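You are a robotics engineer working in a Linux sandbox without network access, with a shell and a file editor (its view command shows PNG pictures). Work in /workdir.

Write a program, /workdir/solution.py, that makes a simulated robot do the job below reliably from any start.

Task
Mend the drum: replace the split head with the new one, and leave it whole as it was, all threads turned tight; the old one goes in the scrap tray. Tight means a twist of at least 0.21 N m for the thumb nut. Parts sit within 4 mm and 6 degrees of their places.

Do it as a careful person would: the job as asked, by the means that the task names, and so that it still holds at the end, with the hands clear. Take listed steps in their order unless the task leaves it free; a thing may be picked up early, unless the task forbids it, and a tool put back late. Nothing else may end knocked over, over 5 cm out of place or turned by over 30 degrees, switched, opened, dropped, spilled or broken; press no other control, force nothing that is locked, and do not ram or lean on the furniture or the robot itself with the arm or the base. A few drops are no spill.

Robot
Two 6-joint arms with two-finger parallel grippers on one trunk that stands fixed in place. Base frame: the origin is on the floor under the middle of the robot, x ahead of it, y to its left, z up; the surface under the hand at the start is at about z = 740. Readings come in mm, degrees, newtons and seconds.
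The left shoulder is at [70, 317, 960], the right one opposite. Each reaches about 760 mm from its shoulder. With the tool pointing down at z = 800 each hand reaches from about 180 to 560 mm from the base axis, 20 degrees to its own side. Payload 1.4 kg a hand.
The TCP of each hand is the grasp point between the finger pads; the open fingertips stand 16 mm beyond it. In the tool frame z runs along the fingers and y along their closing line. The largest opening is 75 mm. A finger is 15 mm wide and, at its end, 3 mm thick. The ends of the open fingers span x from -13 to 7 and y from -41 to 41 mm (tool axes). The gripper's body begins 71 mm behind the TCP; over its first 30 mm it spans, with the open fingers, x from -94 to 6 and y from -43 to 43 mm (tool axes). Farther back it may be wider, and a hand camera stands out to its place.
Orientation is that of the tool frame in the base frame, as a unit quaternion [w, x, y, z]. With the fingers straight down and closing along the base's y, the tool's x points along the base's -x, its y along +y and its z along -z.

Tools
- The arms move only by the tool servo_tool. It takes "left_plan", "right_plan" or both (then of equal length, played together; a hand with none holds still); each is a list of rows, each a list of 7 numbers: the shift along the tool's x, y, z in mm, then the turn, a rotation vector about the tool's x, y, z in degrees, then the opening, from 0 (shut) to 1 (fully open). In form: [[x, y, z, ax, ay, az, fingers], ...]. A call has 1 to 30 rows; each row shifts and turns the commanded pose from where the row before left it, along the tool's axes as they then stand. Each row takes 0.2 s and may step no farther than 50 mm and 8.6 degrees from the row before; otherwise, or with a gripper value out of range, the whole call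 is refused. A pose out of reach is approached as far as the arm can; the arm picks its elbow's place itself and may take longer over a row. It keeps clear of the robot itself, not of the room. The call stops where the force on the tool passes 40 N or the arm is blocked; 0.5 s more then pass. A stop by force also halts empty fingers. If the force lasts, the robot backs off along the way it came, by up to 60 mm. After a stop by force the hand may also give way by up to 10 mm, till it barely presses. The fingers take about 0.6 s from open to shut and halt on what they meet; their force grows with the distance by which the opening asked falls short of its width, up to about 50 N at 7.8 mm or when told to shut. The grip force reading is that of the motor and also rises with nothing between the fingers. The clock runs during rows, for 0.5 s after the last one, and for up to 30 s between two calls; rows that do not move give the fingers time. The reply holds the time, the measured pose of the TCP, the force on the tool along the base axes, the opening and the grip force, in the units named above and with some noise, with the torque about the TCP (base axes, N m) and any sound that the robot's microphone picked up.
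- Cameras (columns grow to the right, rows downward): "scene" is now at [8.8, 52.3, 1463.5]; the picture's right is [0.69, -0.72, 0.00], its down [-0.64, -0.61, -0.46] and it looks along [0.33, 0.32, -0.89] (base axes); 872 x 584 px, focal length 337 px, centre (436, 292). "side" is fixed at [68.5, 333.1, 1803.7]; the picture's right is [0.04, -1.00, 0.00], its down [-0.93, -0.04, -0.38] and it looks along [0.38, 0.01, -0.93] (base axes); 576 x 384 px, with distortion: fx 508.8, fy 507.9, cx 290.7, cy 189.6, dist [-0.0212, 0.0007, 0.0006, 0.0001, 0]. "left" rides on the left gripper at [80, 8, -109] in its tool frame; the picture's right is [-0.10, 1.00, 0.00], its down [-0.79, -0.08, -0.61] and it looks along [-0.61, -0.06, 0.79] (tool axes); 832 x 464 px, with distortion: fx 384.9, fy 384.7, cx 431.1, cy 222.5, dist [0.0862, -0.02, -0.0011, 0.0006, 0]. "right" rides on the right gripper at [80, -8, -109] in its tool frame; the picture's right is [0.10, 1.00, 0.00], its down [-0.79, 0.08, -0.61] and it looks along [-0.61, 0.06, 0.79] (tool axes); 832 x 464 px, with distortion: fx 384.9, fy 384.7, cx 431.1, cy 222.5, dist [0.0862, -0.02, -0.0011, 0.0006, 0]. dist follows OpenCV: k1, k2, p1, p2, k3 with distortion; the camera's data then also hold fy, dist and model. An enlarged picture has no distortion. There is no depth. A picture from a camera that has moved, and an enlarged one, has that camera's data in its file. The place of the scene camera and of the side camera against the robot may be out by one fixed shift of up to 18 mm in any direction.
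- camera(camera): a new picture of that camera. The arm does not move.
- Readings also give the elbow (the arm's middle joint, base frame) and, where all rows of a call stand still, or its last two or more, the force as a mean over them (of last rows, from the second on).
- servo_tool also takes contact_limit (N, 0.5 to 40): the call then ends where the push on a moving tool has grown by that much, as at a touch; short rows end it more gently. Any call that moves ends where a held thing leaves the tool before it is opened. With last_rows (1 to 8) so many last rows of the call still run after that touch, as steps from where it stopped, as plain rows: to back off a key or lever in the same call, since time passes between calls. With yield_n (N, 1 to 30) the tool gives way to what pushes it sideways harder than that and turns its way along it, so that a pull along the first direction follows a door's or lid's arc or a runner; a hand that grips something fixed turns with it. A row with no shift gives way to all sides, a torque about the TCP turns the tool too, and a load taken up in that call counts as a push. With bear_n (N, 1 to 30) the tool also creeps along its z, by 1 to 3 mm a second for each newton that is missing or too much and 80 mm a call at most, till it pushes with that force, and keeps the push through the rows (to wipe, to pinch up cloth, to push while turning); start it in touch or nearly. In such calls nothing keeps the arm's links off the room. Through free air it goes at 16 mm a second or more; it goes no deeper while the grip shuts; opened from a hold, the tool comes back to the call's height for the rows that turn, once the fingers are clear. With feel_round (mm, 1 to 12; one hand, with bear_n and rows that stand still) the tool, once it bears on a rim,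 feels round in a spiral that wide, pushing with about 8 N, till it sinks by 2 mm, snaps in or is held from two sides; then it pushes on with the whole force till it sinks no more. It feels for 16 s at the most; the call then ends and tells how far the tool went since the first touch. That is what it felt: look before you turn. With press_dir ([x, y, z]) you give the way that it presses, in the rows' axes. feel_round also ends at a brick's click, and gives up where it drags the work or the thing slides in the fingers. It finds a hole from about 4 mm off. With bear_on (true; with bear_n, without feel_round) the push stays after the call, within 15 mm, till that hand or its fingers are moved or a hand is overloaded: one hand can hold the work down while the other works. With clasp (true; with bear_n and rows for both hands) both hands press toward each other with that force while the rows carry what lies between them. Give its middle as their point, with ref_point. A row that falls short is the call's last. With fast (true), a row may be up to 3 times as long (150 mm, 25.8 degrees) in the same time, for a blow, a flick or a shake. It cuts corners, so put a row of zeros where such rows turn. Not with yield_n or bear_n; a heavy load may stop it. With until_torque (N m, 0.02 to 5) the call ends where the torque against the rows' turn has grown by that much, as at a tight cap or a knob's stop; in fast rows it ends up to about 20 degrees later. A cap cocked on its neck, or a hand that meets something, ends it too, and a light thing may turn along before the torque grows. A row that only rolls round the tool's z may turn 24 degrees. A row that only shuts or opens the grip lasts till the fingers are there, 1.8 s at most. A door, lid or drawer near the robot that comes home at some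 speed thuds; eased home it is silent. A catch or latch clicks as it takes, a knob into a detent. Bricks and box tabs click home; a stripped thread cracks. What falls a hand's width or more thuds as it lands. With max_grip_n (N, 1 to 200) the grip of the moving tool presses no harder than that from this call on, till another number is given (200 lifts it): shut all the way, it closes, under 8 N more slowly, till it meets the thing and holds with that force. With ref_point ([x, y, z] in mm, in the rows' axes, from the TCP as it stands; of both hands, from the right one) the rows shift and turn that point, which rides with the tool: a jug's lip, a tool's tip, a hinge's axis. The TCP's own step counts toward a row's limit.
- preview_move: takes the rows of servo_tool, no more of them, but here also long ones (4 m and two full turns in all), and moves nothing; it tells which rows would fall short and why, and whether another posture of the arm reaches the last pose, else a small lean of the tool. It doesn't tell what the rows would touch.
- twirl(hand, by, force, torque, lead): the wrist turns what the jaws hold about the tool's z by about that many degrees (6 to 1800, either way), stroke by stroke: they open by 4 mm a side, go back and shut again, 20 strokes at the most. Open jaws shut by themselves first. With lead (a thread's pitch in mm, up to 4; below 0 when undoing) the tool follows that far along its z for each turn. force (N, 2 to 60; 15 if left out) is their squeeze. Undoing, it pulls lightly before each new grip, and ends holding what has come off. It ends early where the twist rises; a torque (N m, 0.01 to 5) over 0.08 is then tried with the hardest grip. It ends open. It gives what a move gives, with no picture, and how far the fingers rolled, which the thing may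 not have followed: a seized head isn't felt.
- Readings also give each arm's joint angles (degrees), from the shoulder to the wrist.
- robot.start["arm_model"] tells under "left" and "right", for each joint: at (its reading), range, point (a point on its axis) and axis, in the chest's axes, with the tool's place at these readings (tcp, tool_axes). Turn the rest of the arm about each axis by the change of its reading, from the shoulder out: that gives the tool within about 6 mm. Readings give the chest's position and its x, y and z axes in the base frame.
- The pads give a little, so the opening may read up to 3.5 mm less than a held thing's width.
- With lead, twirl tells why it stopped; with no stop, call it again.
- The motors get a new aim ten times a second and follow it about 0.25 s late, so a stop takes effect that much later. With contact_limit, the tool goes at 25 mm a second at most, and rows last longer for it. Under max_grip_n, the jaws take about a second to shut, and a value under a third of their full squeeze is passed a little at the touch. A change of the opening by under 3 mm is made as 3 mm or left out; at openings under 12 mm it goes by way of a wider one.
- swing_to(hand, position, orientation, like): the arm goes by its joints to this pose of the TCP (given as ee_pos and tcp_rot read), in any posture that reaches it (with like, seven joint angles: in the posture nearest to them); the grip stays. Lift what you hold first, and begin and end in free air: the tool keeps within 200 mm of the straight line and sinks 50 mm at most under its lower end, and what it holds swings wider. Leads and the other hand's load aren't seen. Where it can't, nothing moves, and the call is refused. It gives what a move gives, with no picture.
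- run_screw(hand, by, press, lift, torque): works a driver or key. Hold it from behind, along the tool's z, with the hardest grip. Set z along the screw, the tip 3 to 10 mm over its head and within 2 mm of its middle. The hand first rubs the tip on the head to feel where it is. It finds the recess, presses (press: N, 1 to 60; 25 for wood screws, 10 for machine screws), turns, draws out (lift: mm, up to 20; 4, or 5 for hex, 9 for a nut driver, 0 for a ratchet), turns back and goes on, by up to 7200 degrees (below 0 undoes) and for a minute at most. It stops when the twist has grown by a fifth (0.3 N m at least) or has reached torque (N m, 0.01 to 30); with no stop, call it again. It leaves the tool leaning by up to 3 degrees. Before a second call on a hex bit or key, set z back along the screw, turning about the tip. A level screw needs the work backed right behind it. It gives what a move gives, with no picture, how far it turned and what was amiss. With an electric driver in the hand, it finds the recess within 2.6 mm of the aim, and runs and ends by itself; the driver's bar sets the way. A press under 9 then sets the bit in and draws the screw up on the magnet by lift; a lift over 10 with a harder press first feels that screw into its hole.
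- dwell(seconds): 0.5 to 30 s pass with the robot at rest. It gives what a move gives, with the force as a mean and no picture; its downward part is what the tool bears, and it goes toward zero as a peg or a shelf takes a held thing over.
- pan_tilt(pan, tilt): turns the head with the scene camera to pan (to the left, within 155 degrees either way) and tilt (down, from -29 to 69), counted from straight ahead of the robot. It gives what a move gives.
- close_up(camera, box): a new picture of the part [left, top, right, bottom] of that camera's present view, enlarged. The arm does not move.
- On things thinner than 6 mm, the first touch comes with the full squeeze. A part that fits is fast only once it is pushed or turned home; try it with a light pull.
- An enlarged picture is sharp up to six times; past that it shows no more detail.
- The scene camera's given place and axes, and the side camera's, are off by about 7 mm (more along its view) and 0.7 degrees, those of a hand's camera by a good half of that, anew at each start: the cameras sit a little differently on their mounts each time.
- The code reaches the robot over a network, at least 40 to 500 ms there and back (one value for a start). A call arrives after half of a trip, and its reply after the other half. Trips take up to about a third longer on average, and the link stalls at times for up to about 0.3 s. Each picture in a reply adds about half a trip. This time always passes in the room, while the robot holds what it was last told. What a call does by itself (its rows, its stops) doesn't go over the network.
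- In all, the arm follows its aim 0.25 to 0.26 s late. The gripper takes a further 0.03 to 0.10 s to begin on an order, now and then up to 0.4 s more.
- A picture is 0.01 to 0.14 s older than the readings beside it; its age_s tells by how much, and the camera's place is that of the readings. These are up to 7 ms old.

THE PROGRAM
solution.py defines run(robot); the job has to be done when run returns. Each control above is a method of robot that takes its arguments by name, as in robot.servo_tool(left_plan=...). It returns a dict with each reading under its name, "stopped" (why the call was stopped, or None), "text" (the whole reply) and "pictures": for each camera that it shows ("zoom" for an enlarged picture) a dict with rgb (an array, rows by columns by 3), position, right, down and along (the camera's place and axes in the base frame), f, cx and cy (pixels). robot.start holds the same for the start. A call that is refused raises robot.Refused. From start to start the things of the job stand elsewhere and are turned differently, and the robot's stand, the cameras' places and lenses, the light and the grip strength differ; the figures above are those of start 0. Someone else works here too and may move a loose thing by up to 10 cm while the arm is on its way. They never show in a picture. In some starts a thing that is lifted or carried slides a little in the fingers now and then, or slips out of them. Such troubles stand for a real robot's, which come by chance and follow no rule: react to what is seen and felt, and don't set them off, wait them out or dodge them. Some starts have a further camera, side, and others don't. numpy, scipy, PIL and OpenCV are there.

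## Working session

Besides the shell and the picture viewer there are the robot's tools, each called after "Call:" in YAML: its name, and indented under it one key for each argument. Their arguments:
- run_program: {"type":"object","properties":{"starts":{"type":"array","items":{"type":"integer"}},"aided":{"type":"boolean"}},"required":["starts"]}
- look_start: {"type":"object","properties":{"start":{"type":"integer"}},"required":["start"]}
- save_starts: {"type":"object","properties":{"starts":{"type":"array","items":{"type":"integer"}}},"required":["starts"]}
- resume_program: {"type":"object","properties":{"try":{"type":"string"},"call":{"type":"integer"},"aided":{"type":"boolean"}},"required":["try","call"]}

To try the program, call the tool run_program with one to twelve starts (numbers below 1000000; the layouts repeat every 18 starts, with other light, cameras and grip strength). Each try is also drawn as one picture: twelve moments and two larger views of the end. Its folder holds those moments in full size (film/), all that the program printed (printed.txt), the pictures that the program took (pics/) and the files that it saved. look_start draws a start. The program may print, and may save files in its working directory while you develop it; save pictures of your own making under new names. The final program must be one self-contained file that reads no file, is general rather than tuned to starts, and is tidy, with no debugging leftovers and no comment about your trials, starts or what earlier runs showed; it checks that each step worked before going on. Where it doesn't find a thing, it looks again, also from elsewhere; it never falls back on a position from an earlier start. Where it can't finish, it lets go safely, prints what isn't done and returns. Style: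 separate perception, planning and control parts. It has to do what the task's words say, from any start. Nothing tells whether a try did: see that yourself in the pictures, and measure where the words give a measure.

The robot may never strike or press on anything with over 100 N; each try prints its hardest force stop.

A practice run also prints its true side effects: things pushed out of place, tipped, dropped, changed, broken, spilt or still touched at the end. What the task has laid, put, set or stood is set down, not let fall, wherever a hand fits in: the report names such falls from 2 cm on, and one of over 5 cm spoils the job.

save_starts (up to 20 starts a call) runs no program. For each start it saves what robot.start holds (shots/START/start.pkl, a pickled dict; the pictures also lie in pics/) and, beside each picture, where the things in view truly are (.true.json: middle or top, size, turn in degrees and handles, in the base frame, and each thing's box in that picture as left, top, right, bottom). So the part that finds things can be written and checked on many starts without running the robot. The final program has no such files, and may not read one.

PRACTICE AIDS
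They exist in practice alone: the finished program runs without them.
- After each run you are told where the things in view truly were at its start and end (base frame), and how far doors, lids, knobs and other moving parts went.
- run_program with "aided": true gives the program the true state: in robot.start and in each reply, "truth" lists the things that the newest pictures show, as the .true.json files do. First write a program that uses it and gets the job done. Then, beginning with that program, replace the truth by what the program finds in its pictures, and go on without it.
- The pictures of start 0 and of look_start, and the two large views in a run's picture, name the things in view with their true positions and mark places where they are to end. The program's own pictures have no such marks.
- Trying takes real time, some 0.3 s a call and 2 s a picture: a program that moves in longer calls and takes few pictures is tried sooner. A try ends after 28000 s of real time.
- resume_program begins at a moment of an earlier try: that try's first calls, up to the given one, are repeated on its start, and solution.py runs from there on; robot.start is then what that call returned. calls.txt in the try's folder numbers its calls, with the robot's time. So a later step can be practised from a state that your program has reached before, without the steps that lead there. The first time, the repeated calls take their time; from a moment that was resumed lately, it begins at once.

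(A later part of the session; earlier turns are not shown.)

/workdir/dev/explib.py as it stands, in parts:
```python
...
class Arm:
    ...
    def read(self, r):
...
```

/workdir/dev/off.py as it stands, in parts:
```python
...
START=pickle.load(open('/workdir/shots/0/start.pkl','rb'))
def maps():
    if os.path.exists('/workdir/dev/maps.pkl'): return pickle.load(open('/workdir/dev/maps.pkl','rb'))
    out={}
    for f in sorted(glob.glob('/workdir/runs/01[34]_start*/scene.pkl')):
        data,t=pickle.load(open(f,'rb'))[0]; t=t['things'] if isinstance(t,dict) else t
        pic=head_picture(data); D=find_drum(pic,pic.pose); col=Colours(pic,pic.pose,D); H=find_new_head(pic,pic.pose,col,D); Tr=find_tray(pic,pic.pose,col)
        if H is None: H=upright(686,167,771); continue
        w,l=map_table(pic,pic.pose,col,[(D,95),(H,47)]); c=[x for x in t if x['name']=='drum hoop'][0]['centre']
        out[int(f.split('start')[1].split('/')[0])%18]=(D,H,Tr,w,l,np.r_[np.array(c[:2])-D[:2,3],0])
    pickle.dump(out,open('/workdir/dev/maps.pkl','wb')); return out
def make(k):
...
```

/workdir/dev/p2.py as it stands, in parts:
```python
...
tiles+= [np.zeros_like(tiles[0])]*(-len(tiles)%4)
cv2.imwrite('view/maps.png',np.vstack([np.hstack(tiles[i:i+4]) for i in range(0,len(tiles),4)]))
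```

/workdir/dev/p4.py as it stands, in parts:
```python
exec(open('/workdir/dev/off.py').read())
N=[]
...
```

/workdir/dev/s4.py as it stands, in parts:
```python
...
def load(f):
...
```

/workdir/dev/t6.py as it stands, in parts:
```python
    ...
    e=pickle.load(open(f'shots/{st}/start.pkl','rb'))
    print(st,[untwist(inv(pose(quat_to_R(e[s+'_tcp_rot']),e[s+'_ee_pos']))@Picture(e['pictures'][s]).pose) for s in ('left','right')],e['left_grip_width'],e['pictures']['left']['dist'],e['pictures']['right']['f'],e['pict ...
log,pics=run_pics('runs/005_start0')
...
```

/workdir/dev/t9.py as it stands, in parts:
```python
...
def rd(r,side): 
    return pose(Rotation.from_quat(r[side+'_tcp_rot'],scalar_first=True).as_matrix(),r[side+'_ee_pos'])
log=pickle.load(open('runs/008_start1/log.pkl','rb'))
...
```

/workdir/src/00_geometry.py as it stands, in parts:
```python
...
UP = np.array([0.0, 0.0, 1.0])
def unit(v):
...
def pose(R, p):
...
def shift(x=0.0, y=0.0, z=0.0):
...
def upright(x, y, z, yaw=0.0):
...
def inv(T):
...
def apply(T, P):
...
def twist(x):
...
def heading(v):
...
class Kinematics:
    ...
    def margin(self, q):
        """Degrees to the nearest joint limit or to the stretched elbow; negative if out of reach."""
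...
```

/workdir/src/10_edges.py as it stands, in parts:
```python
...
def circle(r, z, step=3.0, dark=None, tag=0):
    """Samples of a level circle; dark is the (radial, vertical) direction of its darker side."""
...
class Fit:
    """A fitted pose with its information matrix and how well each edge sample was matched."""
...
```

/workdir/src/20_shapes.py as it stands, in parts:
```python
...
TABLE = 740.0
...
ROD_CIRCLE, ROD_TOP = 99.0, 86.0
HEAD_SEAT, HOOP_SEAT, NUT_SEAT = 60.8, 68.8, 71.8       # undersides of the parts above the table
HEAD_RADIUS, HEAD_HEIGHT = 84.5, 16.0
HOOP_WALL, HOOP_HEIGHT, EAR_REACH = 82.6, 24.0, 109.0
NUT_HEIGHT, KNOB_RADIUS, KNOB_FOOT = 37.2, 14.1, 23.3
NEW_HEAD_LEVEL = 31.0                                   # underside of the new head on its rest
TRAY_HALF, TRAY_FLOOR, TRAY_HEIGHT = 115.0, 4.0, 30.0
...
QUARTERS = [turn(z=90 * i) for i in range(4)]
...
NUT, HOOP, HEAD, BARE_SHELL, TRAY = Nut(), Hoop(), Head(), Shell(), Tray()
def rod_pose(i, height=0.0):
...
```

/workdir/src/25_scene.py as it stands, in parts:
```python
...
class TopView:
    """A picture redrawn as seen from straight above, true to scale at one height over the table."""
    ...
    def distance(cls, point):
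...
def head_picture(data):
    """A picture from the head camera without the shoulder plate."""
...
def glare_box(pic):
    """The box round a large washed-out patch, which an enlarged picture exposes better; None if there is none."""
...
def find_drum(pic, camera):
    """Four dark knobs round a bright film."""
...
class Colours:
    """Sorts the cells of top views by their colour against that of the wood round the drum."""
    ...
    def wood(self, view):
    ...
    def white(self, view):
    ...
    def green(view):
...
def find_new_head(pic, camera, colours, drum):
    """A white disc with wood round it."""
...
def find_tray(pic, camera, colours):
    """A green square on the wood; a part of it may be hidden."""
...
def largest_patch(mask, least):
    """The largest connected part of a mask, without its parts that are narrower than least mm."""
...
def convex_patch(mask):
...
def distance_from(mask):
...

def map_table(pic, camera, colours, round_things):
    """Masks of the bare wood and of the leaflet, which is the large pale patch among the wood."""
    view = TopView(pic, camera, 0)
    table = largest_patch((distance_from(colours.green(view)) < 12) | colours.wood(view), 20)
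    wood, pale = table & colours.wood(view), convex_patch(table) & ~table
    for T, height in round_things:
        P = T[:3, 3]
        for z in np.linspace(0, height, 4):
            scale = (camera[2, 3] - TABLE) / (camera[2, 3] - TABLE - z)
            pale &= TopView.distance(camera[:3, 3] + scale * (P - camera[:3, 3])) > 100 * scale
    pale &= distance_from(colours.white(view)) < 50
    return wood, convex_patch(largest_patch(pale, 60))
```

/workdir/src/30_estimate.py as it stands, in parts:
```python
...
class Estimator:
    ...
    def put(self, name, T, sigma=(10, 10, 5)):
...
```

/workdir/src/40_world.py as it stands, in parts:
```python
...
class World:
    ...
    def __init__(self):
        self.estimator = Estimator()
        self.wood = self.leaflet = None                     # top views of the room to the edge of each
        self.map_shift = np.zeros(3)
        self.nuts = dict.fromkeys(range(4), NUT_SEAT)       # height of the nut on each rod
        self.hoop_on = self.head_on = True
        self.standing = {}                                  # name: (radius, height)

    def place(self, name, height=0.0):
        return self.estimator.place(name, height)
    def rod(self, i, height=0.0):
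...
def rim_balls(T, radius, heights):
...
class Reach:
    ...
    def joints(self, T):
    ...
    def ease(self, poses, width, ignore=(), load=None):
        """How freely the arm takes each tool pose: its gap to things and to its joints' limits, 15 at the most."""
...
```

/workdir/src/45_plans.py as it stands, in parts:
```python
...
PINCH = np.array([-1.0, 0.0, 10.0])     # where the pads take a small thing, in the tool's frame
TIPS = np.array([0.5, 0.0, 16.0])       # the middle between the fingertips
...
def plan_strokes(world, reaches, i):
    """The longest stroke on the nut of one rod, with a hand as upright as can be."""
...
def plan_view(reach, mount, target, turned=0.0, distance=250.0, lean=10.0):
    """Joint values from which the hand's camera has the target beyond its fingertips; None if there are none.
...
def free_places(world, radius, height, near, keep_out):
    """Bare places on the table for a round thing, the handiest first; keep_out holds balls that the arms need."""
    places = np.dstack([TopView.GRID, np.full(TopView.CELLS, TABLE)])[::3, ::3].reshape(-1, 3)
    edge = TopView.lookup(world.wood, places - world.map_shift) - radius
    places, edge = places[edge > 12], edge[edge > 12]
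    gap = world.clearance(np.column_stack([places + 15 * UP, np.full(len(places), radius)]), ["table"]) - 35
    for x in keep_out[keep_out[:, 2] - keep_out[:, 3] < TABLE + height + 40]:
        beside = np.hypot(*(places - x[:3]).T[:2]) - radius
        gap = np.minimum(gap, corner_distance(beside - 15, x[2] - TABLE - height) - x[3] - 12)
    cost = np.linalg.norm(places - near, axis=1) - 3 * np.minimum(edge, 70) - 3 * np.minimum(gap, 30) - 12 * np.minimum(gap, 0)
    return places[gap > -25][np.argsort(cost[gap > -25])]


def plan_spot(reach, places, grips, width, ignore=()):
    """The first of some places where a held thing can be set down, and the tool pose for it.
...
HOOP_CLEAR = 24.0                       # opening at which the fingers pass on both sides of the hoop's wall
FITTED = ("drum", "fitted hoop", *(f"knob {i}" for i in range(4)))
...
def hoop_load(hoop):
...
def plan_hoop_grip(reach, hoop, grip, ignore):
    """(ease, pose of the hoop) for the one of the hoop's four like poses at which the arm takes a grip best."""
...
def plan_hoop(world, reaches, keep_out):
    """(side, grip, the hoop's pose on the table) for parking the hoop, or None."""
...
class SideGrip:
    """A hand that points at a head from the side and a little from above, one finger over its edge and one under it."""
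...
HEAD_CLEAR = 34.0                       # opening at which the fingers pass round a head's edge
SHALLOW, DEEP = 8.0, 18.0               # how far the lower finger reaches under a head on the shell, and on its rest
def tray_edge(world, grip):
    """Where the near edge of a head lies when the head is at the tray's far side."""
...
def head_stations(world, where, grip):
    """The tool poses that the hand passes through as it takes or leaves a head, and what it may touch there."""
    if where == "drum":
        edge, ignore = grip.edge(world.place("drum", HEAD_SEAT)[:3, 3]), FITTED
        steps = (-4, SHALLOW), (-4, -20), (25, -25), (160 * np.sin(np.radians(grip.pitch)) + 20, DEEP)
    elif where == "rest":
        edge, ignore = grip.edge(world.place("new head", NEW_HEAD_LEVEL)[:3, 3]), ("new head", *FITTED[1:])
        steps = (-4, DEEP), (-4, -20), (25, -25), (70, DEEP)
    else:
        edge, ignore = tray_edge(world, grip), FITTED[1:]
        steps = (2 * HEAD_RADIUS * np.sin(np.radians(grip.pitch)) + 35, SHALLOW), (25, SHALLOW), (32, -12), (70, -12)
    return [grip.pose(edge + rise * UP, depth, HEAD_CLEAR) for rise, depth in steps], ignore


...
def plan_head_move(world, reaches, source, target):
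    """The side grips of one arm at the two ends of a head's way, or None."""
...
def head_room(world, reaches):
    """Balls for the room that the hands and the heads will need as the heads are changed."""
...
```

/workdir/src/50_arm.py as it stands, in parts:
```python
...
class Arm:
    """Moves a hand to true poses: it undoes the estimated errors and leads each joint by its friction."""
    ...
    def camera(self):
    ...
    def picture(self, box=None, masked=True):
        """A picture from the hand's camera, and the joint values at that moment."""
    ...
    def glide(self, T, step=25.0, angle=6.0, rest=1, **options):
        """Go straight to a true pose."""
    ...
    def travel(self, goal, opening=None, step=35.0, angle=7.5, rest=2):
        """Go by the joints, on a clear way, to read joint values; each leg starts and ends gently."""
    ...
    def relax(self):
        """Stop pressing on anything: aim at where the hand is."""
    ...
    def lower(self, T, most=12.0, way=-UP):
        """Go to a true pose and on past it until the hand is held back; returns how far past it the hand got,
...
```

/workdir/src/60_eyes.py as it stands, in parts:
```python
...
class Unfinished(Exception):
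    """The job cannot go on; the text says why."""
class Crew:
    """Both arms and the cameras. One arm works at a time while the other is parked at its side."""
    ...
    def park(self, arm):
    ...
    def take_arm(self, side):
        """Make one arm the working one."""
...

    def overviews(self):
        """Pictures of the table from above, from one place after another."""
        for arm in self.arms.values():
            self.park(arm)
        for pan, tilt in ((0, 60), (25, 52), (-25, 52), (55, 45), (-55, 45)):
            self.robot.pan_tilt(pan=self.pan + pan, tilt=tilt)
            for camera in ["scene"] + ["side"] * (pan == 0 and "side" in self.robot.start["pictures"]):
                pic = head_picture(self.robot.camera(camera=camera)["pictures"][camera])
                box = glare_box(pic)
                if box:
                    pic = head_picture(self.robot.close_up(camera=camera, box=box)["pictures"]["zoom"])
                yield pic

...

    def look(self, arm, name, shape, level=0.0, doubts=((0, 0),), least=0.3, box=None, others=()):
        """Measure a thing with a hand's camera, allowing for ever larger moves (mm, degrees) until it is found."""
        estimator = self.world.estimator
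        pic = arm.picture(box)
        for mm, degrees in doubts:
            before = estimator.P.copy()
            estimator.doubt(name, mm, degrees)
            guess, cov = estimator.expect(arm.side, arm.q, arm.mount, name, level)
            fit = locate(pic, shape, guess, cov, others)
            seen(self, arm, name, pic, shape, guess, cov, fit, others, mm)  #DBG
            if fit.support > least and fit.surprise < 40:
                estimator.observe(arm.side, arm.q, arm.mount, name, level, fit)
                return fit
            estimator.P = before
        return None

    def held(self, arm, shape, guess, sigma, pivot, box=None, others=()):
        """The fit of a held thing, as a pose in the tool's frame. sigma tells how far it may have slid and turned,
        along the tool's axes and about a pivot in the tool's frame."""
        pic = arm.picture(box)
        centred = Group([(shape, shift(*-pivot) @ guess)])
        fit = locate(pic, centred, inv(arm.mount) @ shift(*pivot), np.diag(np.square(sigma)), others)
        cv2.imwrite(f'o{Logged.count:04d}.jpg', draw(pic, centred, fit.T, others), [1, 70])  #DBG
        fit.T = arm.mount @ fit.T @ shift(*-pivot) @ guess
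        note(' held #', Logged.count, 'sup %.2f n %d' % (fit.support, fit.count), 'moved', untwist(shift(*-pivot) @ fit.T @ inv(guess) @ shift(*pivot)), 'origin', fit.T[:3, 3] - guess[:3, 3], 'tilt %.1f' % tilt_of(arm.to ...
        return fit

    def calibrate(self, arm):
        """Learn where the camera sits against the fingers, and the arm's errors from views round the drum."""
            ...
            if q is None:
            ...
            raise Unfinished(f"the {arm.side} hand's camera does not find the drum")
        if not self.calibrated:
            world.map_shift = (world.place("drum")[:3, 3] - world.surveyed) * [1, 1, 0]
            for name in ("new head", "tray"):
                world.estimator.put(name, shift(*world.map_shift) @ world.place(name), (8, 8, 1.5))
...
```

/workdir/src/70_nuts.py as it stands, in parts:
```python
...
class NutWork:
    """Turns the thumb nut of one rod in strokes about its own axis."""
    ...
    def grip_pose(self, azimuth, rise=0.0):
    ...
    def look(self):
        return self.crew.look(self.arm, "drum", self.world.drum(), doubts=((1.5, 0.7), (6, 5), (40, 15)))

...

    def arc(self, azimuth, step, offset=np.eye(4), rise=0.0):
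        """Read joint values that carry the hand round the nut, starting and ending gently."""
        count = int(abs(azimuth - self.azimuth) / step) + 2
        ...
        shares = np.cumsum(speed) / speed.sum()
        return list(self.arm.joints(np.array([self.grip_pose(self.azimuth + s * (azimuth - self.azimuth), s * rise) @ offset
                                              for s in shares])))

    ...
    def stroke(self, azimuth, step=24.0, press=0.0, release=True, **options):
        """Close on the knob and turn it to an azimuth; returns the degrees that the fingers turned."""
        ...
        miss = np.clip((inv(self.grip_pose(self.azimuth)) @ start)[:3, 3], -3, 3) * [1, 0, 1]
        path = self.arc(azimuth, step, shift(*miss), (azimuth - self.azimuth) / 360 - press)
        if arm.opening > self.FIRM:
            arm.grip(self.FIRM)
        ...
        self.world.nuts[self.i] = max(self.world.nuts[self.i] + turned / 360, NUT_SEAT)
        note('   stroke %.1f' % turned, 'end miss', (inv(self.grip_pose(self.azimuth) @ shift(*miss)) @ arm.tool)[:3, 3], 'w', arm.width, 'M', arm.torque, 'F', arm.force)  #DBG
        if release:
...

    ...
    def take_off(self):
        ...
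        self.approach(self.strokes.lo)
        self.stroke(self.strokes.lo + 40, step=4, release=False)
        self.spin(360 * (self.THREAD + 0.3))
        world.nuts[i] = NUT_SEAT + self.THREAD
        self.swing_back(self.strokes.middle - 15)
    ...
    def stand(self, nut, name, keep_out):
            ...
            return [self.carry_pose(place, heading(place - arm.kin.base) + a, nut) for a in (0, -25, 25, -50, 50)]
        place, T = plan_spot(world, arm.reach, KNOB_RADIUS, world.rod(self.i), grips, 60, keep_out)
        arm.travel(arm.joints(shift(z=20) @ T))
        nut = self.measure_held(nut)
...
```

```bash
cd /workdir && python3 - <<'EOF'
s=open('src/25_scene.py').read()
s=s[:s.index("def map_table(")]+'''def map_table(pic, camera, colours, round_things):
    """Masks of the table top, bare or behind the known things, and of the leaflet, the large pale patch on it."""
    view = TopView(pic, camera, 0)
    table = largest_patch((distance_from(colours.green(view)) < 12) | colours.wood(view), 20)
    known = np.zeros(TopView.CELLS, bool)
    for T, radius, height in round_things:
        for z in np.linspace(0, height, 4):
            scale = (camera[2, 3] - TABLE) / (camera[2, 3] - TABLE - z)
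            known |= TopView.distance(camera[:3, 3] + scale * (T[:3, 3] - camera[:3, 3])) < radius * scale
    whole = convex_patch(table)
    pale = whole & ~table & ~known & (distance_from(colours.white(view)) < 50)
    unknown = distance_from(~(whole & (table | known))) == 0
    return whole & (distance_from(distance_from(~unknown) > 12) > 12), convex_patch(largest_patch(pale, 60))


def table_outline(table):
    """Mask of the smallest rectangle round a table that is seen in part."""
    corners = cv2.boxPoints(cv2.minAreaRect(cv2.findNonZero(table.astype(np.uint8))))
    return cv2.fillConvexPoly(np.zeros(table.shape, np.uint8), np.rint(corners).astype(np.int32), 1) > 0
'''
s=s.replace("    unknown = distance_from(~(whole & (table | known))) == 0\n    return whole & (distance_from(distance_from(~unknown) > 12) > 12),","    strange = distance_from(whole & (table | known)) > 12\n    return whole & (distance_from(strange) > 12),")
open('src/25_scene.py','w').write(s)

s=open('src/60_eyes.py').read()
a=s.index("    def overviews(self):"); b=s.index("    def look(self")
s=s[:a]+'''    def overview(self, pan, tilt, camera="scene"):
        """A picture of the table from above; pan counts from the way in which the head first looked."""
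        self.robot.pan_tilt(pan=self.pan + pan, tilt=tilt)
        pic = head_picture(self.robot.camera(camera=camera)["pictures"][camera])
        box = glare_box(pic)
        return head_picture(self.robot.close_up(camera=camera, box=box)["pictures"]["zoom"]) if box else pic

    def overviews(self):
        """Pictures of the table from one place after another, with the arms out of the way."""
        for arm in self.arms.values():
            self.park(arm)
        yield self.overview(0, 60)
        if "side" in self.robot.start["pictures"]:
            yield self.overview(0, 60, "side")
        for pan, tilt in ((25, 52), (-25, 52), (55, 45), (-55, 45)):
            yield self.overview(pan, tilt)

    def survey(self):
        """Find the drum, the new head, the tray, the leaflet and the table's top."""
        world = self.world
        for pic in self.overviews():
            drum = find_drum(pic, pic.pose)
            if drum is None:
                continue
            colours = Colours(pic, pic.pose, drum)
            head, tray = find_new_head(pic, pic.pose, colours, drum), find_tray(pic, pic.pose, colours)
            if head is not None and tray is not None:
                break
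        else:
            raise Unfinished("the drum, the new head and the tray were not all found")
        round_things = [(drum, 118, 105), (head, 100, 47)]
        table, leaflet = map_table(pic, pic.pose, colours, round_things)
        bounds = table_outline(table)
        for pan in (35, -35):
            pic = self.overview(pan, 58)
            table |= bounds & map_table(pic, pic.pose, Colours(pic, pic.pose, drum), round_things)[0]
        world.table, world.leaflet = distance_from(~table), distance_from(leaflet)
        world.surveyed = drum[:3, 3]
        for name, T in (("drum", drum), ("new head", head), ("tray", tray)):
            world.estimator.put(name, T, (12, 12, 1.5))
        world.standing["new head"] = (HEAD_RADIUS, NEW_HEAD_LEVEL + HEAD_HEIGHT)

'''+s[b:]
open('src/60_eyes.py','w').write(s)
for f in ('src/40_world.py','src/45_plans.py'):
    s=open(f).read().replace("self.wood = self.leaflet = None                     # top views of the room to the edge of each","self.table = self.leaflet = None                    # top views of the distance to the edge of each").replace("world.wood","world.table"); open(f,'w').write(s)

s=open('dev/off.py').read()
s=s.replace("w,l=map_table(pic,pic.pose,col,[(D,95),(H,47)]);","rt=[(D,118,105),(H,100,47)]; w,l=map_table(pic,pic.pose,col,rt); b=table_outline(w)\n        for d2,_ in pickle.load(open(f,'rb'))[1:]:\n            p2=head_picture(d2); w|=b&map_table(p2,p2.pose,Colours(p2,p2.pose,D),rt)[0]\n       ").replace("W.wood=","W.table=")
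open('dev/off.py','w').write(s)
EOF
rm dev/maps.pkl; cat > dev/p5.py <<'EOF'
exec(open('/workdir/dev/off.py').read())
tiles=[]
for k in sorted(maps()):
    W,R=make(k); K=head_room(W,R); drum=W.place('drum',HOOP_SEAT)
    P=free_places(W,EAR_REACH-12,24,drum[:3,3],K); h=plan_hoop(W,R,K)
    img=np.zeros(TopView.CELLS+(3,),np.uint8); img[W.table>0]=(120,170,200); img[W.leaflet==0]=(255,255,255)
    img=np.ascontiguousarray(img[::-1,::-1])
    def px(P): i=(np.array(P[:2])-W.map_shift[:2]-TopView.CORNER)/4; return (int(429-i[1]),int(239-i[0]))
    for x in K:
        if x[2]-x[3]<TABLE+60: cv2.circle(img,px(x),int(x[3]*.25),(255,0,0),1)
    for p in P: cv2.circle(img,px(p),0,(0,0,255),-1)
    for n,c in (('drum',(0,0,255)),('new head',(255,0,0))): cv2.circle(img,px(W.place(n)[:3,3]),21,c,1)
    cv2.polylines(img,[np.array([px(apply(W.place('tray')@Q,(115,115,0))) for Q in QUARTERS])],True,(0,160,0),1)
    if h: cv2.circle(img,px(h[2][:3,3]),22,(0,0,0),2)
    cv2.putText(img,str(k)+(h[0] if h else ''),(5,20),0,0.7,(0,255,255),2); tiles.append(img)
tiles+= [np.zeros_like(tiles[0])]*(-len(tiles)%4)
cv2.imwrite('view/maps.png',np.vstack([np.hstack(tiles[i:i+4]) for i in range(0,len(tiles),4)]))
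EOF
python3 dev/p5.py
```

```text
(no output)
```

View /workdir/view/maps.png

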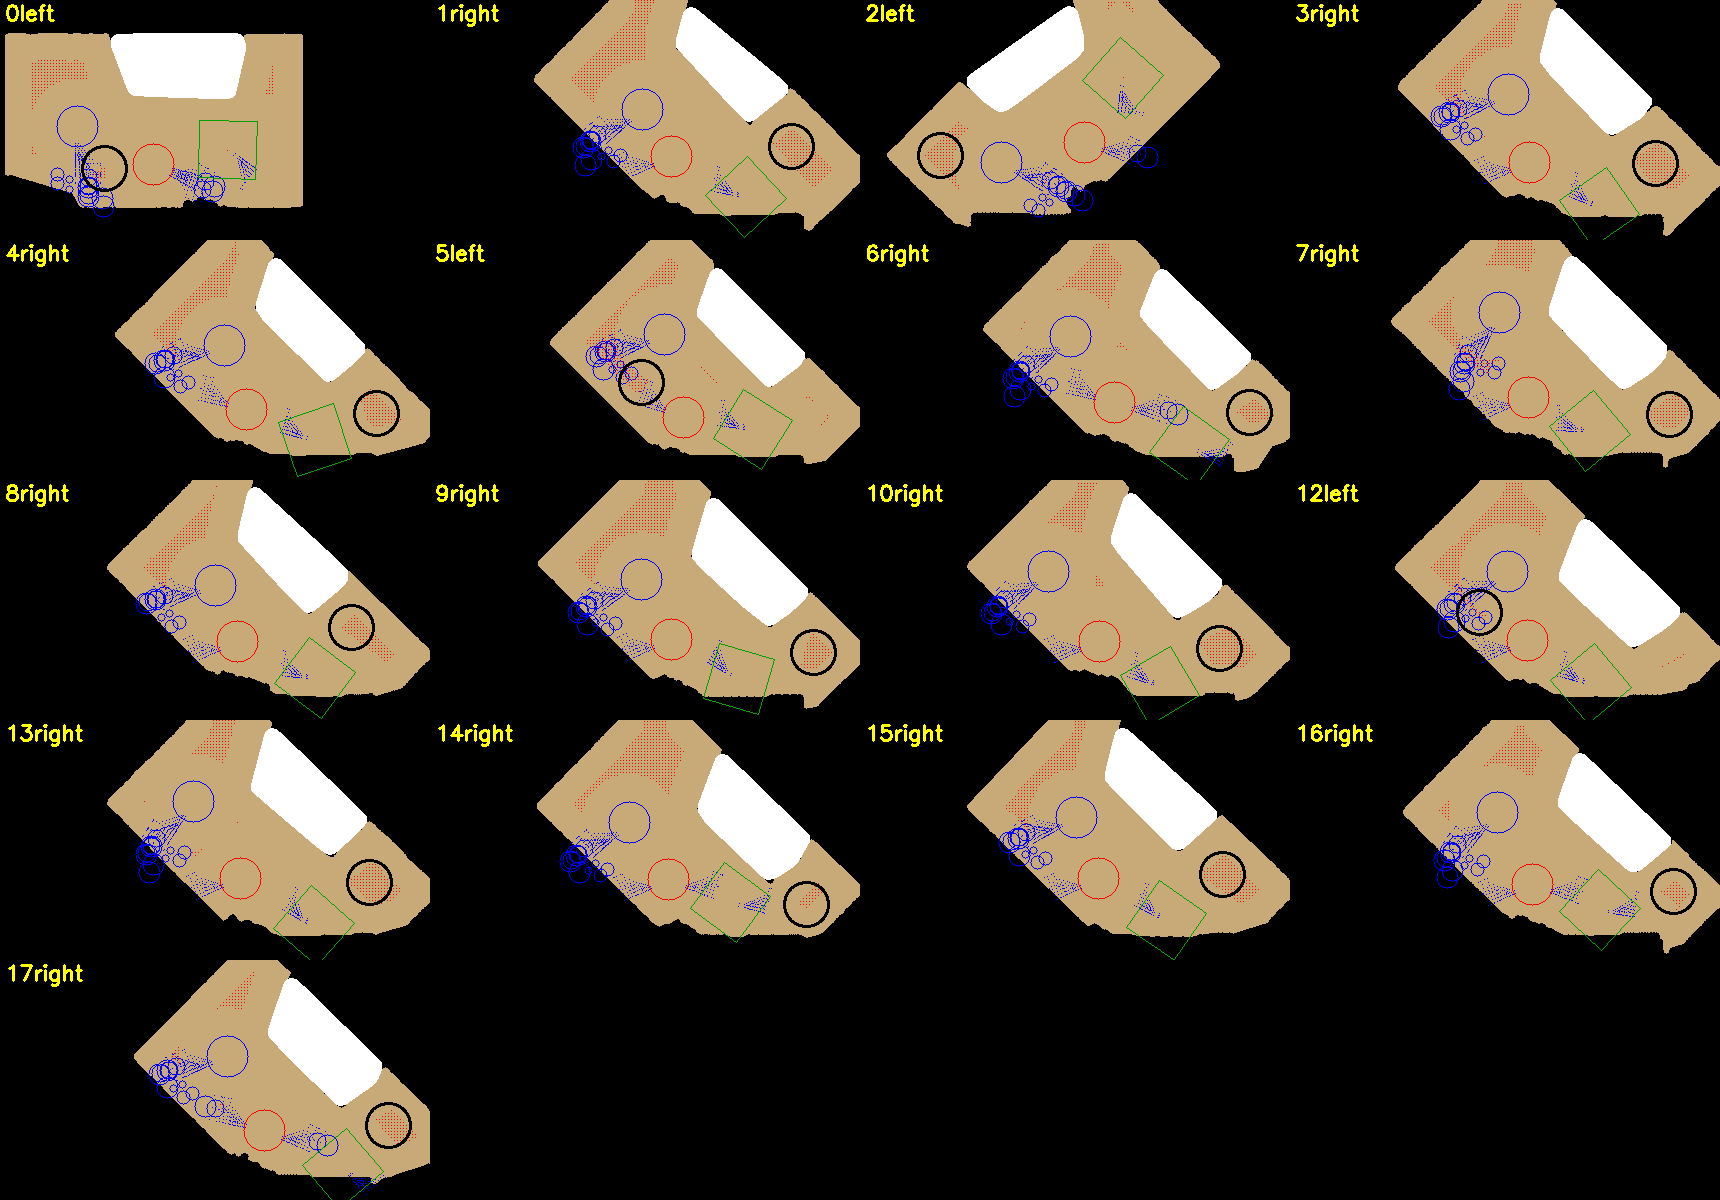

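```bash
cd /workdir && python3 - <<'EOF'
s=open('src/40_world.py').read()
s=s.replace('''        self.standing = {}                                  # name: (radius, height)
''','''        self.standing = {}                                  # name: (radius, height)
        self.home = None                                    # where the drum belongs
''')
open('src/40_world.py','w').write(s)

s=open('src/60_eyes.py').read()
s=s.replace('''        if not self.calibrated:
''','''        if not self.calibrated:
            world.home = world.place("drum")
''')
s=s.replace('''    def held(self, arm''','''    def look_at_drum(self, arm, load=None):
        """Measure the drum; load is the shape and the pose in the tool's frame of what the hand holds."""
        others = [(load[0], inv(arm.mount) @ load[1])] if load else []
        return self.look(arm, "drum", self.world.drum(), doubts=((2, 1), (6, 5), (40, 15)), others=others)

    def held(self, arm''')
open('src/60_eyes.py','w').write(s)

s=open('src/70_nuts.py').read()
s=s.replace('''        return self.crew.look(self.arm, "drum", self.world.drum(), doubts=((1.5, 0.7), (6, 5), (40, 15)))''','''        return self.crew.look_at_drum(self.arm)''')
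s=s.replace('''    def arc(self, azimuth, step, offset=np.eye(4), rise=0.0):
        """Read joint values that carry the hand round the nut, starting and ending gently."""''','''    def arc(self, azimuth, step, offset, drift=np.zeros(3)):
        """Read joint values that carry the hand round the nut, and by a drift, starting and ending gently."""''')
s=s.replace('''np.array([self.grip_pose(self.azimuth + s * (azimuth - self.azimuth), s * rise) @ offset
                                              for s in shares])''','''np.array([shift(*(s * drift)) @ self.grip_pose(self.azimuth + s * (azimuth - self.azimuth))
                                              @ offset for s in shares])''')
s=s.replace('''        path = self.arc(azimuth, step, shift(*miss), (azimuth - self.azimuth) / 360 - press)
''','''        astray = (self.world.home @ rod_pose(self.i))[:3, 3] - self.world.rod(self.i)
        homing = astray * min(0.4, 3 / (np.linalg.norm(astray) + 1)) * min(abs(azimuth - self.azimuth) / 90, 1)
        path = self.arc(azimuth, step, shift(*miss), homing + ((azimuth - self.azimuth) / 360 - press) * UP)
''')
s=s.replace("note('   stroke %.1f' % turned,","note('   stroke %.1f' % turned, 'astray', astray[:2],")
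s=s.replace('''        self.stroke(self.strokes.lo + 40, step=4, release=False)
''','''        self.stroke(self.strokes.lo + 40, step=4, release=False)
        self.look()  #DBG
''')
s=s.replace('''        place, T = plan_spot(world, arm.reach, KNOB_RADIUS, world.rod(self.i), grips, 60, keep_out)
''','''        place, T = plan_spot(arm.reach, free_places(world, KNOB_RADIUS + 15, NUT_HEIGHT, world.rod(self.i), keep_out), grips, 60)
        note('  spot', place)  #DBG
''')
open('src/70_nuts.py','w').write(s)
EOF
cat > src/75_hoop.py <<'EOF'


# ======================================================================================
# The job: the hoop
# ======================================================================================

class HoopWork:
    """Carries the hoop by a pinch on its wall."""

    def __init__(self, crew, side, grip):
        self.crew, self.world, self.grip = crew, crew.world, grip
        self.arm = crew.take_arm(side)
        self.hoop = None            # its pose in the tool's frame

    def measure_held(self):
        fit = self.crew.held(self.arm, HOOP, self.hoop, (3, 0.5, 2, 2, 3, 1.5), PINCH)
        note('   true', truth_of(self.crew.robot, 'drum hoop'), 'est', apply(self.arm.tool @ fit.T, [0, 0, 12]), heading((self.arm.tool @ fit.T)[:, 0]))  #DBG
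        if fit.support > 0.25:
            self.hoop = fit.T
        return fit.support > 0.25

    def take(self, name, level, look):
        """Pinch the hoop where it lies, on the drum or on the table, and lift it."""
        arm, world = self.arm, self.world
        _, hoop = plan_hoop_grip(arm.reach, world.place(name, level), self.grip, ("table", name, *FITTED[:2]))
        quarter = inv(world.place(name, level)) @ hoop
        arm.travel(arm.joints(shift(z=35) @ hoop @ self.grip), HOOP_CLEAR)
        look()
        hoop = world.place(name, level) @ quarter
        arm.glide(hoop @ self.grip, step=6, free=True)
        miss = (inv(hoop @ self.grip) @ arm.tool)[:3, 3]
        note('   hoop miss', miss)  #DBG
        self.hoop = shift(y=miss[1]) @ inv(arm.tool) @ hoop
        arm.grip(0)
        arm.glide(shift(z=35) @ arm.tool, step=4, free=True)
        arm.reach.load = hoop_load(self.hoop)
        return self.measure_held()

    def let_go(self):
        self.arm.relax()
        self.arm.grip(HOOP_CLEAR)
        self.arm.reach.load = np.zeros((0, 4))
        self.arm.glide(shift(z=40) @ self.arm.tool, step=10)

    def take_off(self):
        self.take("drum", HOOP_SEAT, lambda: self.crew.look_at_drum(self.arm))
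        self.world.hoop_on = False
        self.crew.look_at_drum(self.arm, (HOOP, self.hoop))

    def park(self, spot):
        arm, world = self.arm, self.world
        size = world.standing.pop("hoop")
        arm.travel(arm.joints(shift(z=25) @ spot @ inv(self.hoop)))
        self.measure_held()
        arm.lower(spot @ inv(self.hoop))
        world.estimator.put("hoop", arm.tool @ self.hoop, (3, 3, 2))
        self.let_go()
        world.standing["hoop"] = size
        return self.look()

    def look(self):
        return self.crew.look(self.arm, "hoop", HOOP, doubts=((2, 1), (8, 5), (40, 15)))

    def put_on(self):
        """Thread the four ears over the rods."""
        arm, world = self.arm, self.world
        del world.standing["hoop"]
        _, seated = plan_hoop_grip(arm.reach, world.place("drum", HOOP_SEAT), self.grip, FITTED)
        quarter, lead = inv(world.place("drum", HOOP_SEAT)) @ seated, np.eye(4)

        def goal(height):
            return world.place("drum", height) @ quarter @ lead @ inv(self.hoop)

        def holes():
            """How far each hole is from its rod's foot."""
            self.measure_held()
            self.crew.look_at_drum(arm, (HOOP, self.hoop))
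            off = inv(world.place("drum") @ quarter) @ arm.tool @ self.hoop
            return off, np.array([(off @ rod_pose(i) - rod_pose(i))[:3, 3] for i in range(4)])

        arm.travel(arm.joints(goal(ROD_TOP + 20)))
        holes()
        for attempt in range(10):
            arm.glide(goal(ROD_TOP + 4), step=3, free=True)
            off, misses = holes()
            note('HOVER', attempt, misses.ravel())  #DBG
            if np.linalg.norm(misses[:, :2], axis=1).max() < 1.4 + 0.2 * attempt:
                arm.glide(goal(HOOP_SEAT - 3), step=2)
                misses = holes()[1]
                note('DOWN', attempt, misses.ravel(), arm.force)  #DBG
                if misses[:, 2].max() < ROD_TOP - 8:
                    self.let_go()
                    world.hoop_on = True
                    return self.crew.look_at_drum(arm)
            lead = lead @ upright(-0.6 * off[0, 3], -0.6 * off[1, 3], 0, -0.6 * heading(off[:, 0]))
            arm.glide(goal(ROD_TOP + 20), step=6)
        return None
EOF
cat > src/80_heads.py <<'EOF'


# ======================================================================================
# The job: the heads
# ======================================================================================

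class HeadWork:
    """Carries a head by its edge, with the hand coming from the side."""

    def __init__(self, crew, source, target):
        self.crew, self.world = crew, crew.world
        grips = plan_head_move(self.world, crew.reaches, source, target)
        if grips is None:
            raise Unfinished(f"no arm can carry a head from the {source} to the {target}")
        self.arm = crew.take_arm(grips[0].side)
        self.taking, self.leaving = plan_head_move(self.world, [self.arm.reach], source, target) or grips
        note('HEAD', source, self.taking.side, self.taking.roll, self.taking.azimuth, self.taking.pitch, self.leaving.azimuth, self.leaving.pitch)  #DBG
        self.head = None            # its pose in the tool's frame

    def enter(self, name, level, depth, look):
        """Bring the open fingers round the head's edge; returns where that edge is."""
        arm, grip = self.arm, self.taking

        def edge():
            return grip.edge(self.world.place(name, level)[:3, 3])
        arm.travel(arm.joints(grip.pose(edge() + 25 * UP, -25, HEAD_CLEAR)), HEAD_CLEAR)
        look()
        arm.glide(grip.pose(edge() - 4 * UP, -20, HEAD_CLEAR), step=6, free=True)
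        look()
        T = grip.pose(edge() - 4 * UP, depth, HEAD_CLEAR)
        arm.glide(T, step=4)
        note('   enter miss', (inv(T) @ arm.tool)[:3, 3], arm.force)  #DBG
        return edge()

    def aligned(self, depth):
        """Pose in the tool's frame of a head that lies flat between the pads."""
        flat = SideGrip(self.arm.side, self.taking.roll, 0, 0)
        return inv(flat.pose(flat.edge(np.zeros(3)), depth, HEAD_HEIGHT))

    def measure_held(self):
        fit = self.crew.held(self.arm, HEAD, self.head, (3, 1.5, 3, 6, 0.1, 2), TIPS)
        note('   true', truth_of(self.crew.robot, self.what), 'est', apply(self.arm.tool @ fit.T, [0, 0, 8]), 'guess', apply(self.arm.tool @ self.head, [0, 0, 8]), 'w', self.arm.width)  #DBG
        self.arm.reach.load = rim_balls(self.head, HEAD_RADIUS, (0,))

    def take_old(self):
        arm, grip = self.arm, self.taking
        self.what = 'split head'  #DBG
        self.enter("drum", HEAD_SEAT, SHALLOW - 2, lambda: self.crew.look_at_drum(arm))
        arm.picture()  #DBG
        arm.grip(0)
        arm.picture(); note('   closed', arm.width, truth_of(self.crew.robot, self.what))  #DBG
        arm.glide(shift(z=160 * np.sin(np.radians(grip.pitch)) + 30) @ arm.tool, step=5, free=True)
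        self.world.head_on = False
        self.head = self.aligned(SHALLOW)
        self.measure_held()

    def leave_in_tray(self):
        """Stand the far edge on the tray's floor, then lower the near edge on the lower finger."""
        arm, world, grip = self.arm, self.world, self.leaving

        def touching():
            T = grip.pose(tray_edge(world, grip), SHALLOW, HEAD_HEIGHT)
            return shift(z=TABLE + TRAY_FLOOR - apply(T, arm.reach.load[:, :3])[:, 2].min()) @ T
        arm.travel(arm.joints(shift(z=35) @ touching()))
        self.measure_held()
        self.crew.look(arm, "tray", TRAY, doubts=((0, 0), (8, 3), (40, 15)), others=[(HEAD, inv(arm.mount) @ self.head)])
        arm.glide(shift(z=-5) @ touching(), step=5)
        arm.picture(); note('   touching', truth_of(self.crew.robot, self.what))  #DBG
        arm.reach.load = np.zeros((0, 4))
        arm.grip(24)
        arm.grip(HEAD_CLEAR)
        edge, rises = tray_edge(world, grip), np.arange(10.0, 30, 3)
        free = arm.reach.ease([grip.pose(edge + rise * UP, SHALLOW, HEAD_CLEAR) for rise in rises], HEAD_CLEAR) > 3
        rise = rises[np.argmax(free)] if free.any() else rises[-1]
        arm.glide(grip.pose(edge + rise * UP, SHALLOW, HEAD_CLEAR), step=5)
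        arm.picture(); note('   low', rise, truth_of(self.crew.robot, self.what))  #DBG
        arm.glide(grip.pose(edge + (rise + 4) * UP, -12, HEAD_CLEAR), step=4)
        arm.glide(grip.pose(edge + 70 * UP, -12, HEAD_CLEAR), step=10)
        arm.picture(); note('   left', truth_of(self.crew.robot, self.what))  #DBG

    def look_at_new(self):
        return self.crew.look(self.arm, "new head", HEAD, NEW_HEAD_LEVEL, doubts=((0, 0), (8, 0), (40, 0)))

    def take_new(self):
        arm, world, grip = self.arm, self.world, self.taking
        self.what = 'new head'  #DBG
        arm.travel(plan_view(arm.reach, arm.mount, world.place("new head", 40)[:3, 3], 0, 280, 40), Arm.FULL_WIDTH)
        self.look_at_new()
        edge = self.enter("new head", NEW_HEAD_LEVEL, DEEP, self.look_at_new)
        arm.glide(grip.pose(edge + 135 * np.sin(np.radians(grip.pitch)) * UP, DEEP, HEAD_HEIGHT), step=4)
        arm.picture(); note('   raised', truth_of(self.crew.robot, self.what))  #DBG
        arm.grip(0)
        arm.glide(shift(z=45) @ arm.tool, step=8, free=True)
        world.standing["new head"] = (71, NEW_HEAD_LEVEL + HEAD_HEIGHT)
        self.head = self.aligned(DEEP)
        self.measure_held()

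    def lay_on_shell(self):
        """Hook the far side of the collar over the shell, then let the near side down on the lower finger."""
        arm, world, grip = self.arm, self.world, self.leaving

        def hooking(beyond, above):
            """The tool pose that has the collar's far lip so far beyond and above the shell's far rim."""
            lying = grip.turn @ self.head
            lip = apply(lying, SHELL_RADIUS * unit((grip.ahead @ lying[:3, :3]) * [1, 1, 0]))
            return shift(*(world.place("drum", SHELL_TOP + above)[:3, 3] + (SHELL_RADIUS + beyond) * grip.ahead - lip)) @ grip.turn
        arm.travel(arm.joints(hooking(4, 35)))
        for above in (8, -10):
            self.measure_held()
            self.crew.look_at_drum(arm, (HEAD, self.head))
            arm.glide(hooking(4, above), step=4)
        arm.picture(); note('   beyond', truth_of(self.crew.robot, self.what), truth_of(self.crew.robot, 'small drum shell'))  #DBG
        arm.glide(hooking(-1, -11), step=2)
        arm.picture(); note('   hooked', truth_of(self.crew.robot, self.what), truth_of(self.crew.robot, 'small drum shell'))  #DBG
        arm.reach.load = np.zeros((0, 4))
        arm.grip(24)
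        arm.grip(HEAD_CLEAR)
        edge = grip.edge(world.place("drum", HEAD_SEAT)[:3, 3])
        over_rim = SHELL_TOP - HEAD_SEAT + 6
        for rise, depth, step in ((over_rim + DEEP * np.sin(np.radians(grip.pitch)), DEEP, 4), (over_rim, 4, 3), (-3, 4, 3),
                                  (-3, -20, 5), (30, -25, 10)):
            arm.glide(grip.pose(edge + rise * UP, depth, HEAD_CLEAR), step=step)
            arm.picture(); note('   step', rise, depth, truth_of(self.crew.robot, self.what), truth_of(self.crew.robot, 'small drum shell'))  #DBG
        world.head_on = True
EOF
sed -i 's/^HEAD_RADIUS, HEAD_HEIGHT = 84.5, 16.0/SHELL_RADIUS, SHELL_TOP = 76.0, 74.8\nHEAD_RADIUS, HEAD_HEIGHT = 84.5, 16.0/' src/20_shapes.py
cat > dev/e12.py <<'EOF'
def phase_nuts_off(crew):
    W=crew.world
    crew.survey()
    keep=head_room(W,crew.reaches)
    side,grip,spot=plan_hoop(W,crew.reaches,keep)
    plans={i:plan_strokes(W,crew.reaches,i) for i in range(4)}
    crew.take_arm(plans[0].side)
    keep=head_room(W,crew.reaches)
    side,grip,spot=plan_hoop(W,crew.reaches,keep); note('HOOP SPOT',side,spot[:3,3])
    W.estimator.put('hoop',spot); W.standing['hoop']=(EAR_REACH,HOOP_HEIGHT)
    keep=head_room(W,crew.reaches)
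    for i in sorted(range(4),key=lambda i:plans[i].side!=plans[0].side):
        n=NutWork(crew,i); nut=n.take_off(); n.stand(nut,f'nut {i}',keep); note('STOOD',i,n.arm.reply['t'])
    return side,grip,spot
def view(crew,arm,name,z=70,**kw):
    arm.travel(plan_view(arm.reach,arm.mount,crew.world.place(name,z)[:3,3],**kw),75)
def main(robot):
    crew=Crew(robot); W=crew.world
    side,grip,spot=phase_nuts_off(crew); checkpoint('nuts',crew,side,grip,spot)
    h=HoopWork(crew,side,grip); h.take_off(); h.park(spot); checkpoint('hoop',crew,side,grip,spot)
    o=HeadWork(crew,'drum','tray'); o.take_old(); checkpoint('old held',crew,side,grip,spot,o); o.leave_in_tray()
    view(crew,o.arm,'drum'); crew.look_at_drum(o.arm); checkpoint('old',crew,side,grip,spot)
    o=HeadWork(crew,'rest','drum'); o.take_new(); checkpoint('new held',crew,side,grip,spot,o); o.lay_on_shell()
    view(crew,o.arm,'drum'); crew.look_at_drum(o.arm); checkpoint('new',crew,side,grip,spot)
    h=HoopWork(crew,side,grip); h.take('hoop',0,h.look); h.put_on(); checkpoint('hoop on',crew)
EOF
cat > dev/mock.py <<'EOF'
# offline dry run: perfect arm, no pictures
import sys
exec(open('/workdir/dev/off.py').read())
N=[]; OUT=[]
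def note(*a): N.append(' '.join(str(x) for x in a))
def truth_of(*a): return None
def checkpoint(*a): note('CK',a[0])
class Logged: count=0
class Mock:
    def __init__(s): s.start=START; s.r=dict(START); s.r['stopped']=None; s.r['text']=''; s.t=0
    def servo_tool(s,left_plan=None,right_plan=None,**kw):
        side,rows=('left',left_plan) if left_plan else ('right',right_plan)
        T=pose(Rotation.from_quat(s.r[side+'_tcp_rot'],scalar_first=True).as_matrix(),s.r[side+'_ee_pos'])
        for r in rows: T=T@twist(np.array(r[:6]))
        s.t+=0.2*len(rows)+0.9
        s.r=dict(s.r); s.r[side+'_ee_pos']=T[:3,3]; s.r[side+'_tcp_rot']=Rotation.from_matrix(T[:3,:3]).as_quat(scalar_first=True); s.r[side+'_grip_width']=rows[-1][6]*75; s.r['t']=round(s.t)
        return s.r
def survey(self):
    W0,_=make(LAYOUT); W=self.world
    for a in self.arms.values(): self.park(a)
    W.table,W.leaflet,W.map_shift,W.standing=W0.table,W0.leaflet,W0.map_shift,W0.standing; W.surveyed=W0.place('drum')[:3,3]-W0.map_shift
    for n in ('drum','new head','tray'): W.estimator.put(n,W0.place(n))
    W.home=W.place('drum')
Crew.survey=survey
Crew.calibrate=lambda self,arm: self.calibrated.add(arm.side)
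def _fit(T): f=Fit(T); f.support=0.6; return f
Crew.look=lambda self,*a,**k: _fit(np.eye(4))
Crew.held=lambda self,arm,shape,guess,*a,**k: _fit(guess)
Arm.picture=lambda *a,**k: None
Arm.FRICTION=Arm.FRICTION*1e-3
Arm.lower=lambda self,T,*a,**k: (self.glide(T),0.0)[1]
_play=Arm.play
def play(self,path,*a,**k):
    m=self.kin.margin(np.array(path)).min()
    if m<1: note('MARGIN',round(m,1),sys._getframe(2).f_code.co_name)
    return _play(self,path,*a,**k)
Arm.play=play
exec(open(sys.argv[1]).read())
for LAYOUT in [int(a) for a in sys.argv[2:]] or sorted(maps()):
    N.clear(); t=time.time(); robot=Mock()
    try: main(robot)
    except Exception as e:
        import traceback; N.append('ERROR '+traceback.format_exc()[-500:])
    keep=[]; 
    for i,l in enumerate(N):
        if l.startswith(('MARGIN','ERROR','HEAD','HOOP','  spot')) or l.startswith('   route') and float(l.split()[-1])>0: keep.append(l.strip()+(' @%d'%i if 'route' in l else ''))
    print(LAYOUT,'t',robot.t.__round__(),'cpu %.0f'%(time.time()-t),' | '.join(keep))
    open(f'/tmp/mock{LAYOUT}.txt','w').write('\n'.join(N))
EOF
python3 dev/mock.py dev/e12.py 0 1 2 5
```

```text
0 t 684 cpu 10 HOOP SPOT left [376. 546. 740.] | spot [532. 306. 740.] | spot [424.  90. 740.] | spot [520. 234. 740.] | spot [436. 222. 740.] | HEAD drum right -90 75 10 54 32 | HEAD rest left -90 -12 10 -57 26
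1 t 733 cpu 12 HOOP SPOT right [ 460. -474.  740.] | spot [ 424. -186.  740.] | spot [472. 162. 740.] | spot [292. -66. 740.] | spot [ 496. -138.  740.] | HEAD drum left -90 -66 14 -102 38 | HEAD rest left -90 -48 10 -66 14
2 t 809 cpu 8 HOOP SPOT left [436. 642. 740.] | spot [532. 258. 740.] | spot [460. 234. 740.] | spot [628. 174. 740.] | spot [ 508. -114.  740.] | HEAD drum right -90 78 10 15 32 | HEAD rest right 90 57 10 63 10
5 t 522 cpu 8 HOOP SPOT left [484. 102. 740.] | spot [ 508. -150.  740.] | spot [ 424. -198.  740.] | spot [508. 282. 740.] | ERROR Traceback (most recent call last):
  File "/workdir/dev/mock.py", line 41, in <module>
    try: main(robot)
         ~~~~^^^^^^^
  File "<string>", line 19, in main
  File "<string>", line 13, in phase_nuts_off
  File "<string>", line 1662, in stand
TypeError: cannot unpack non-iterable NoneType object
```

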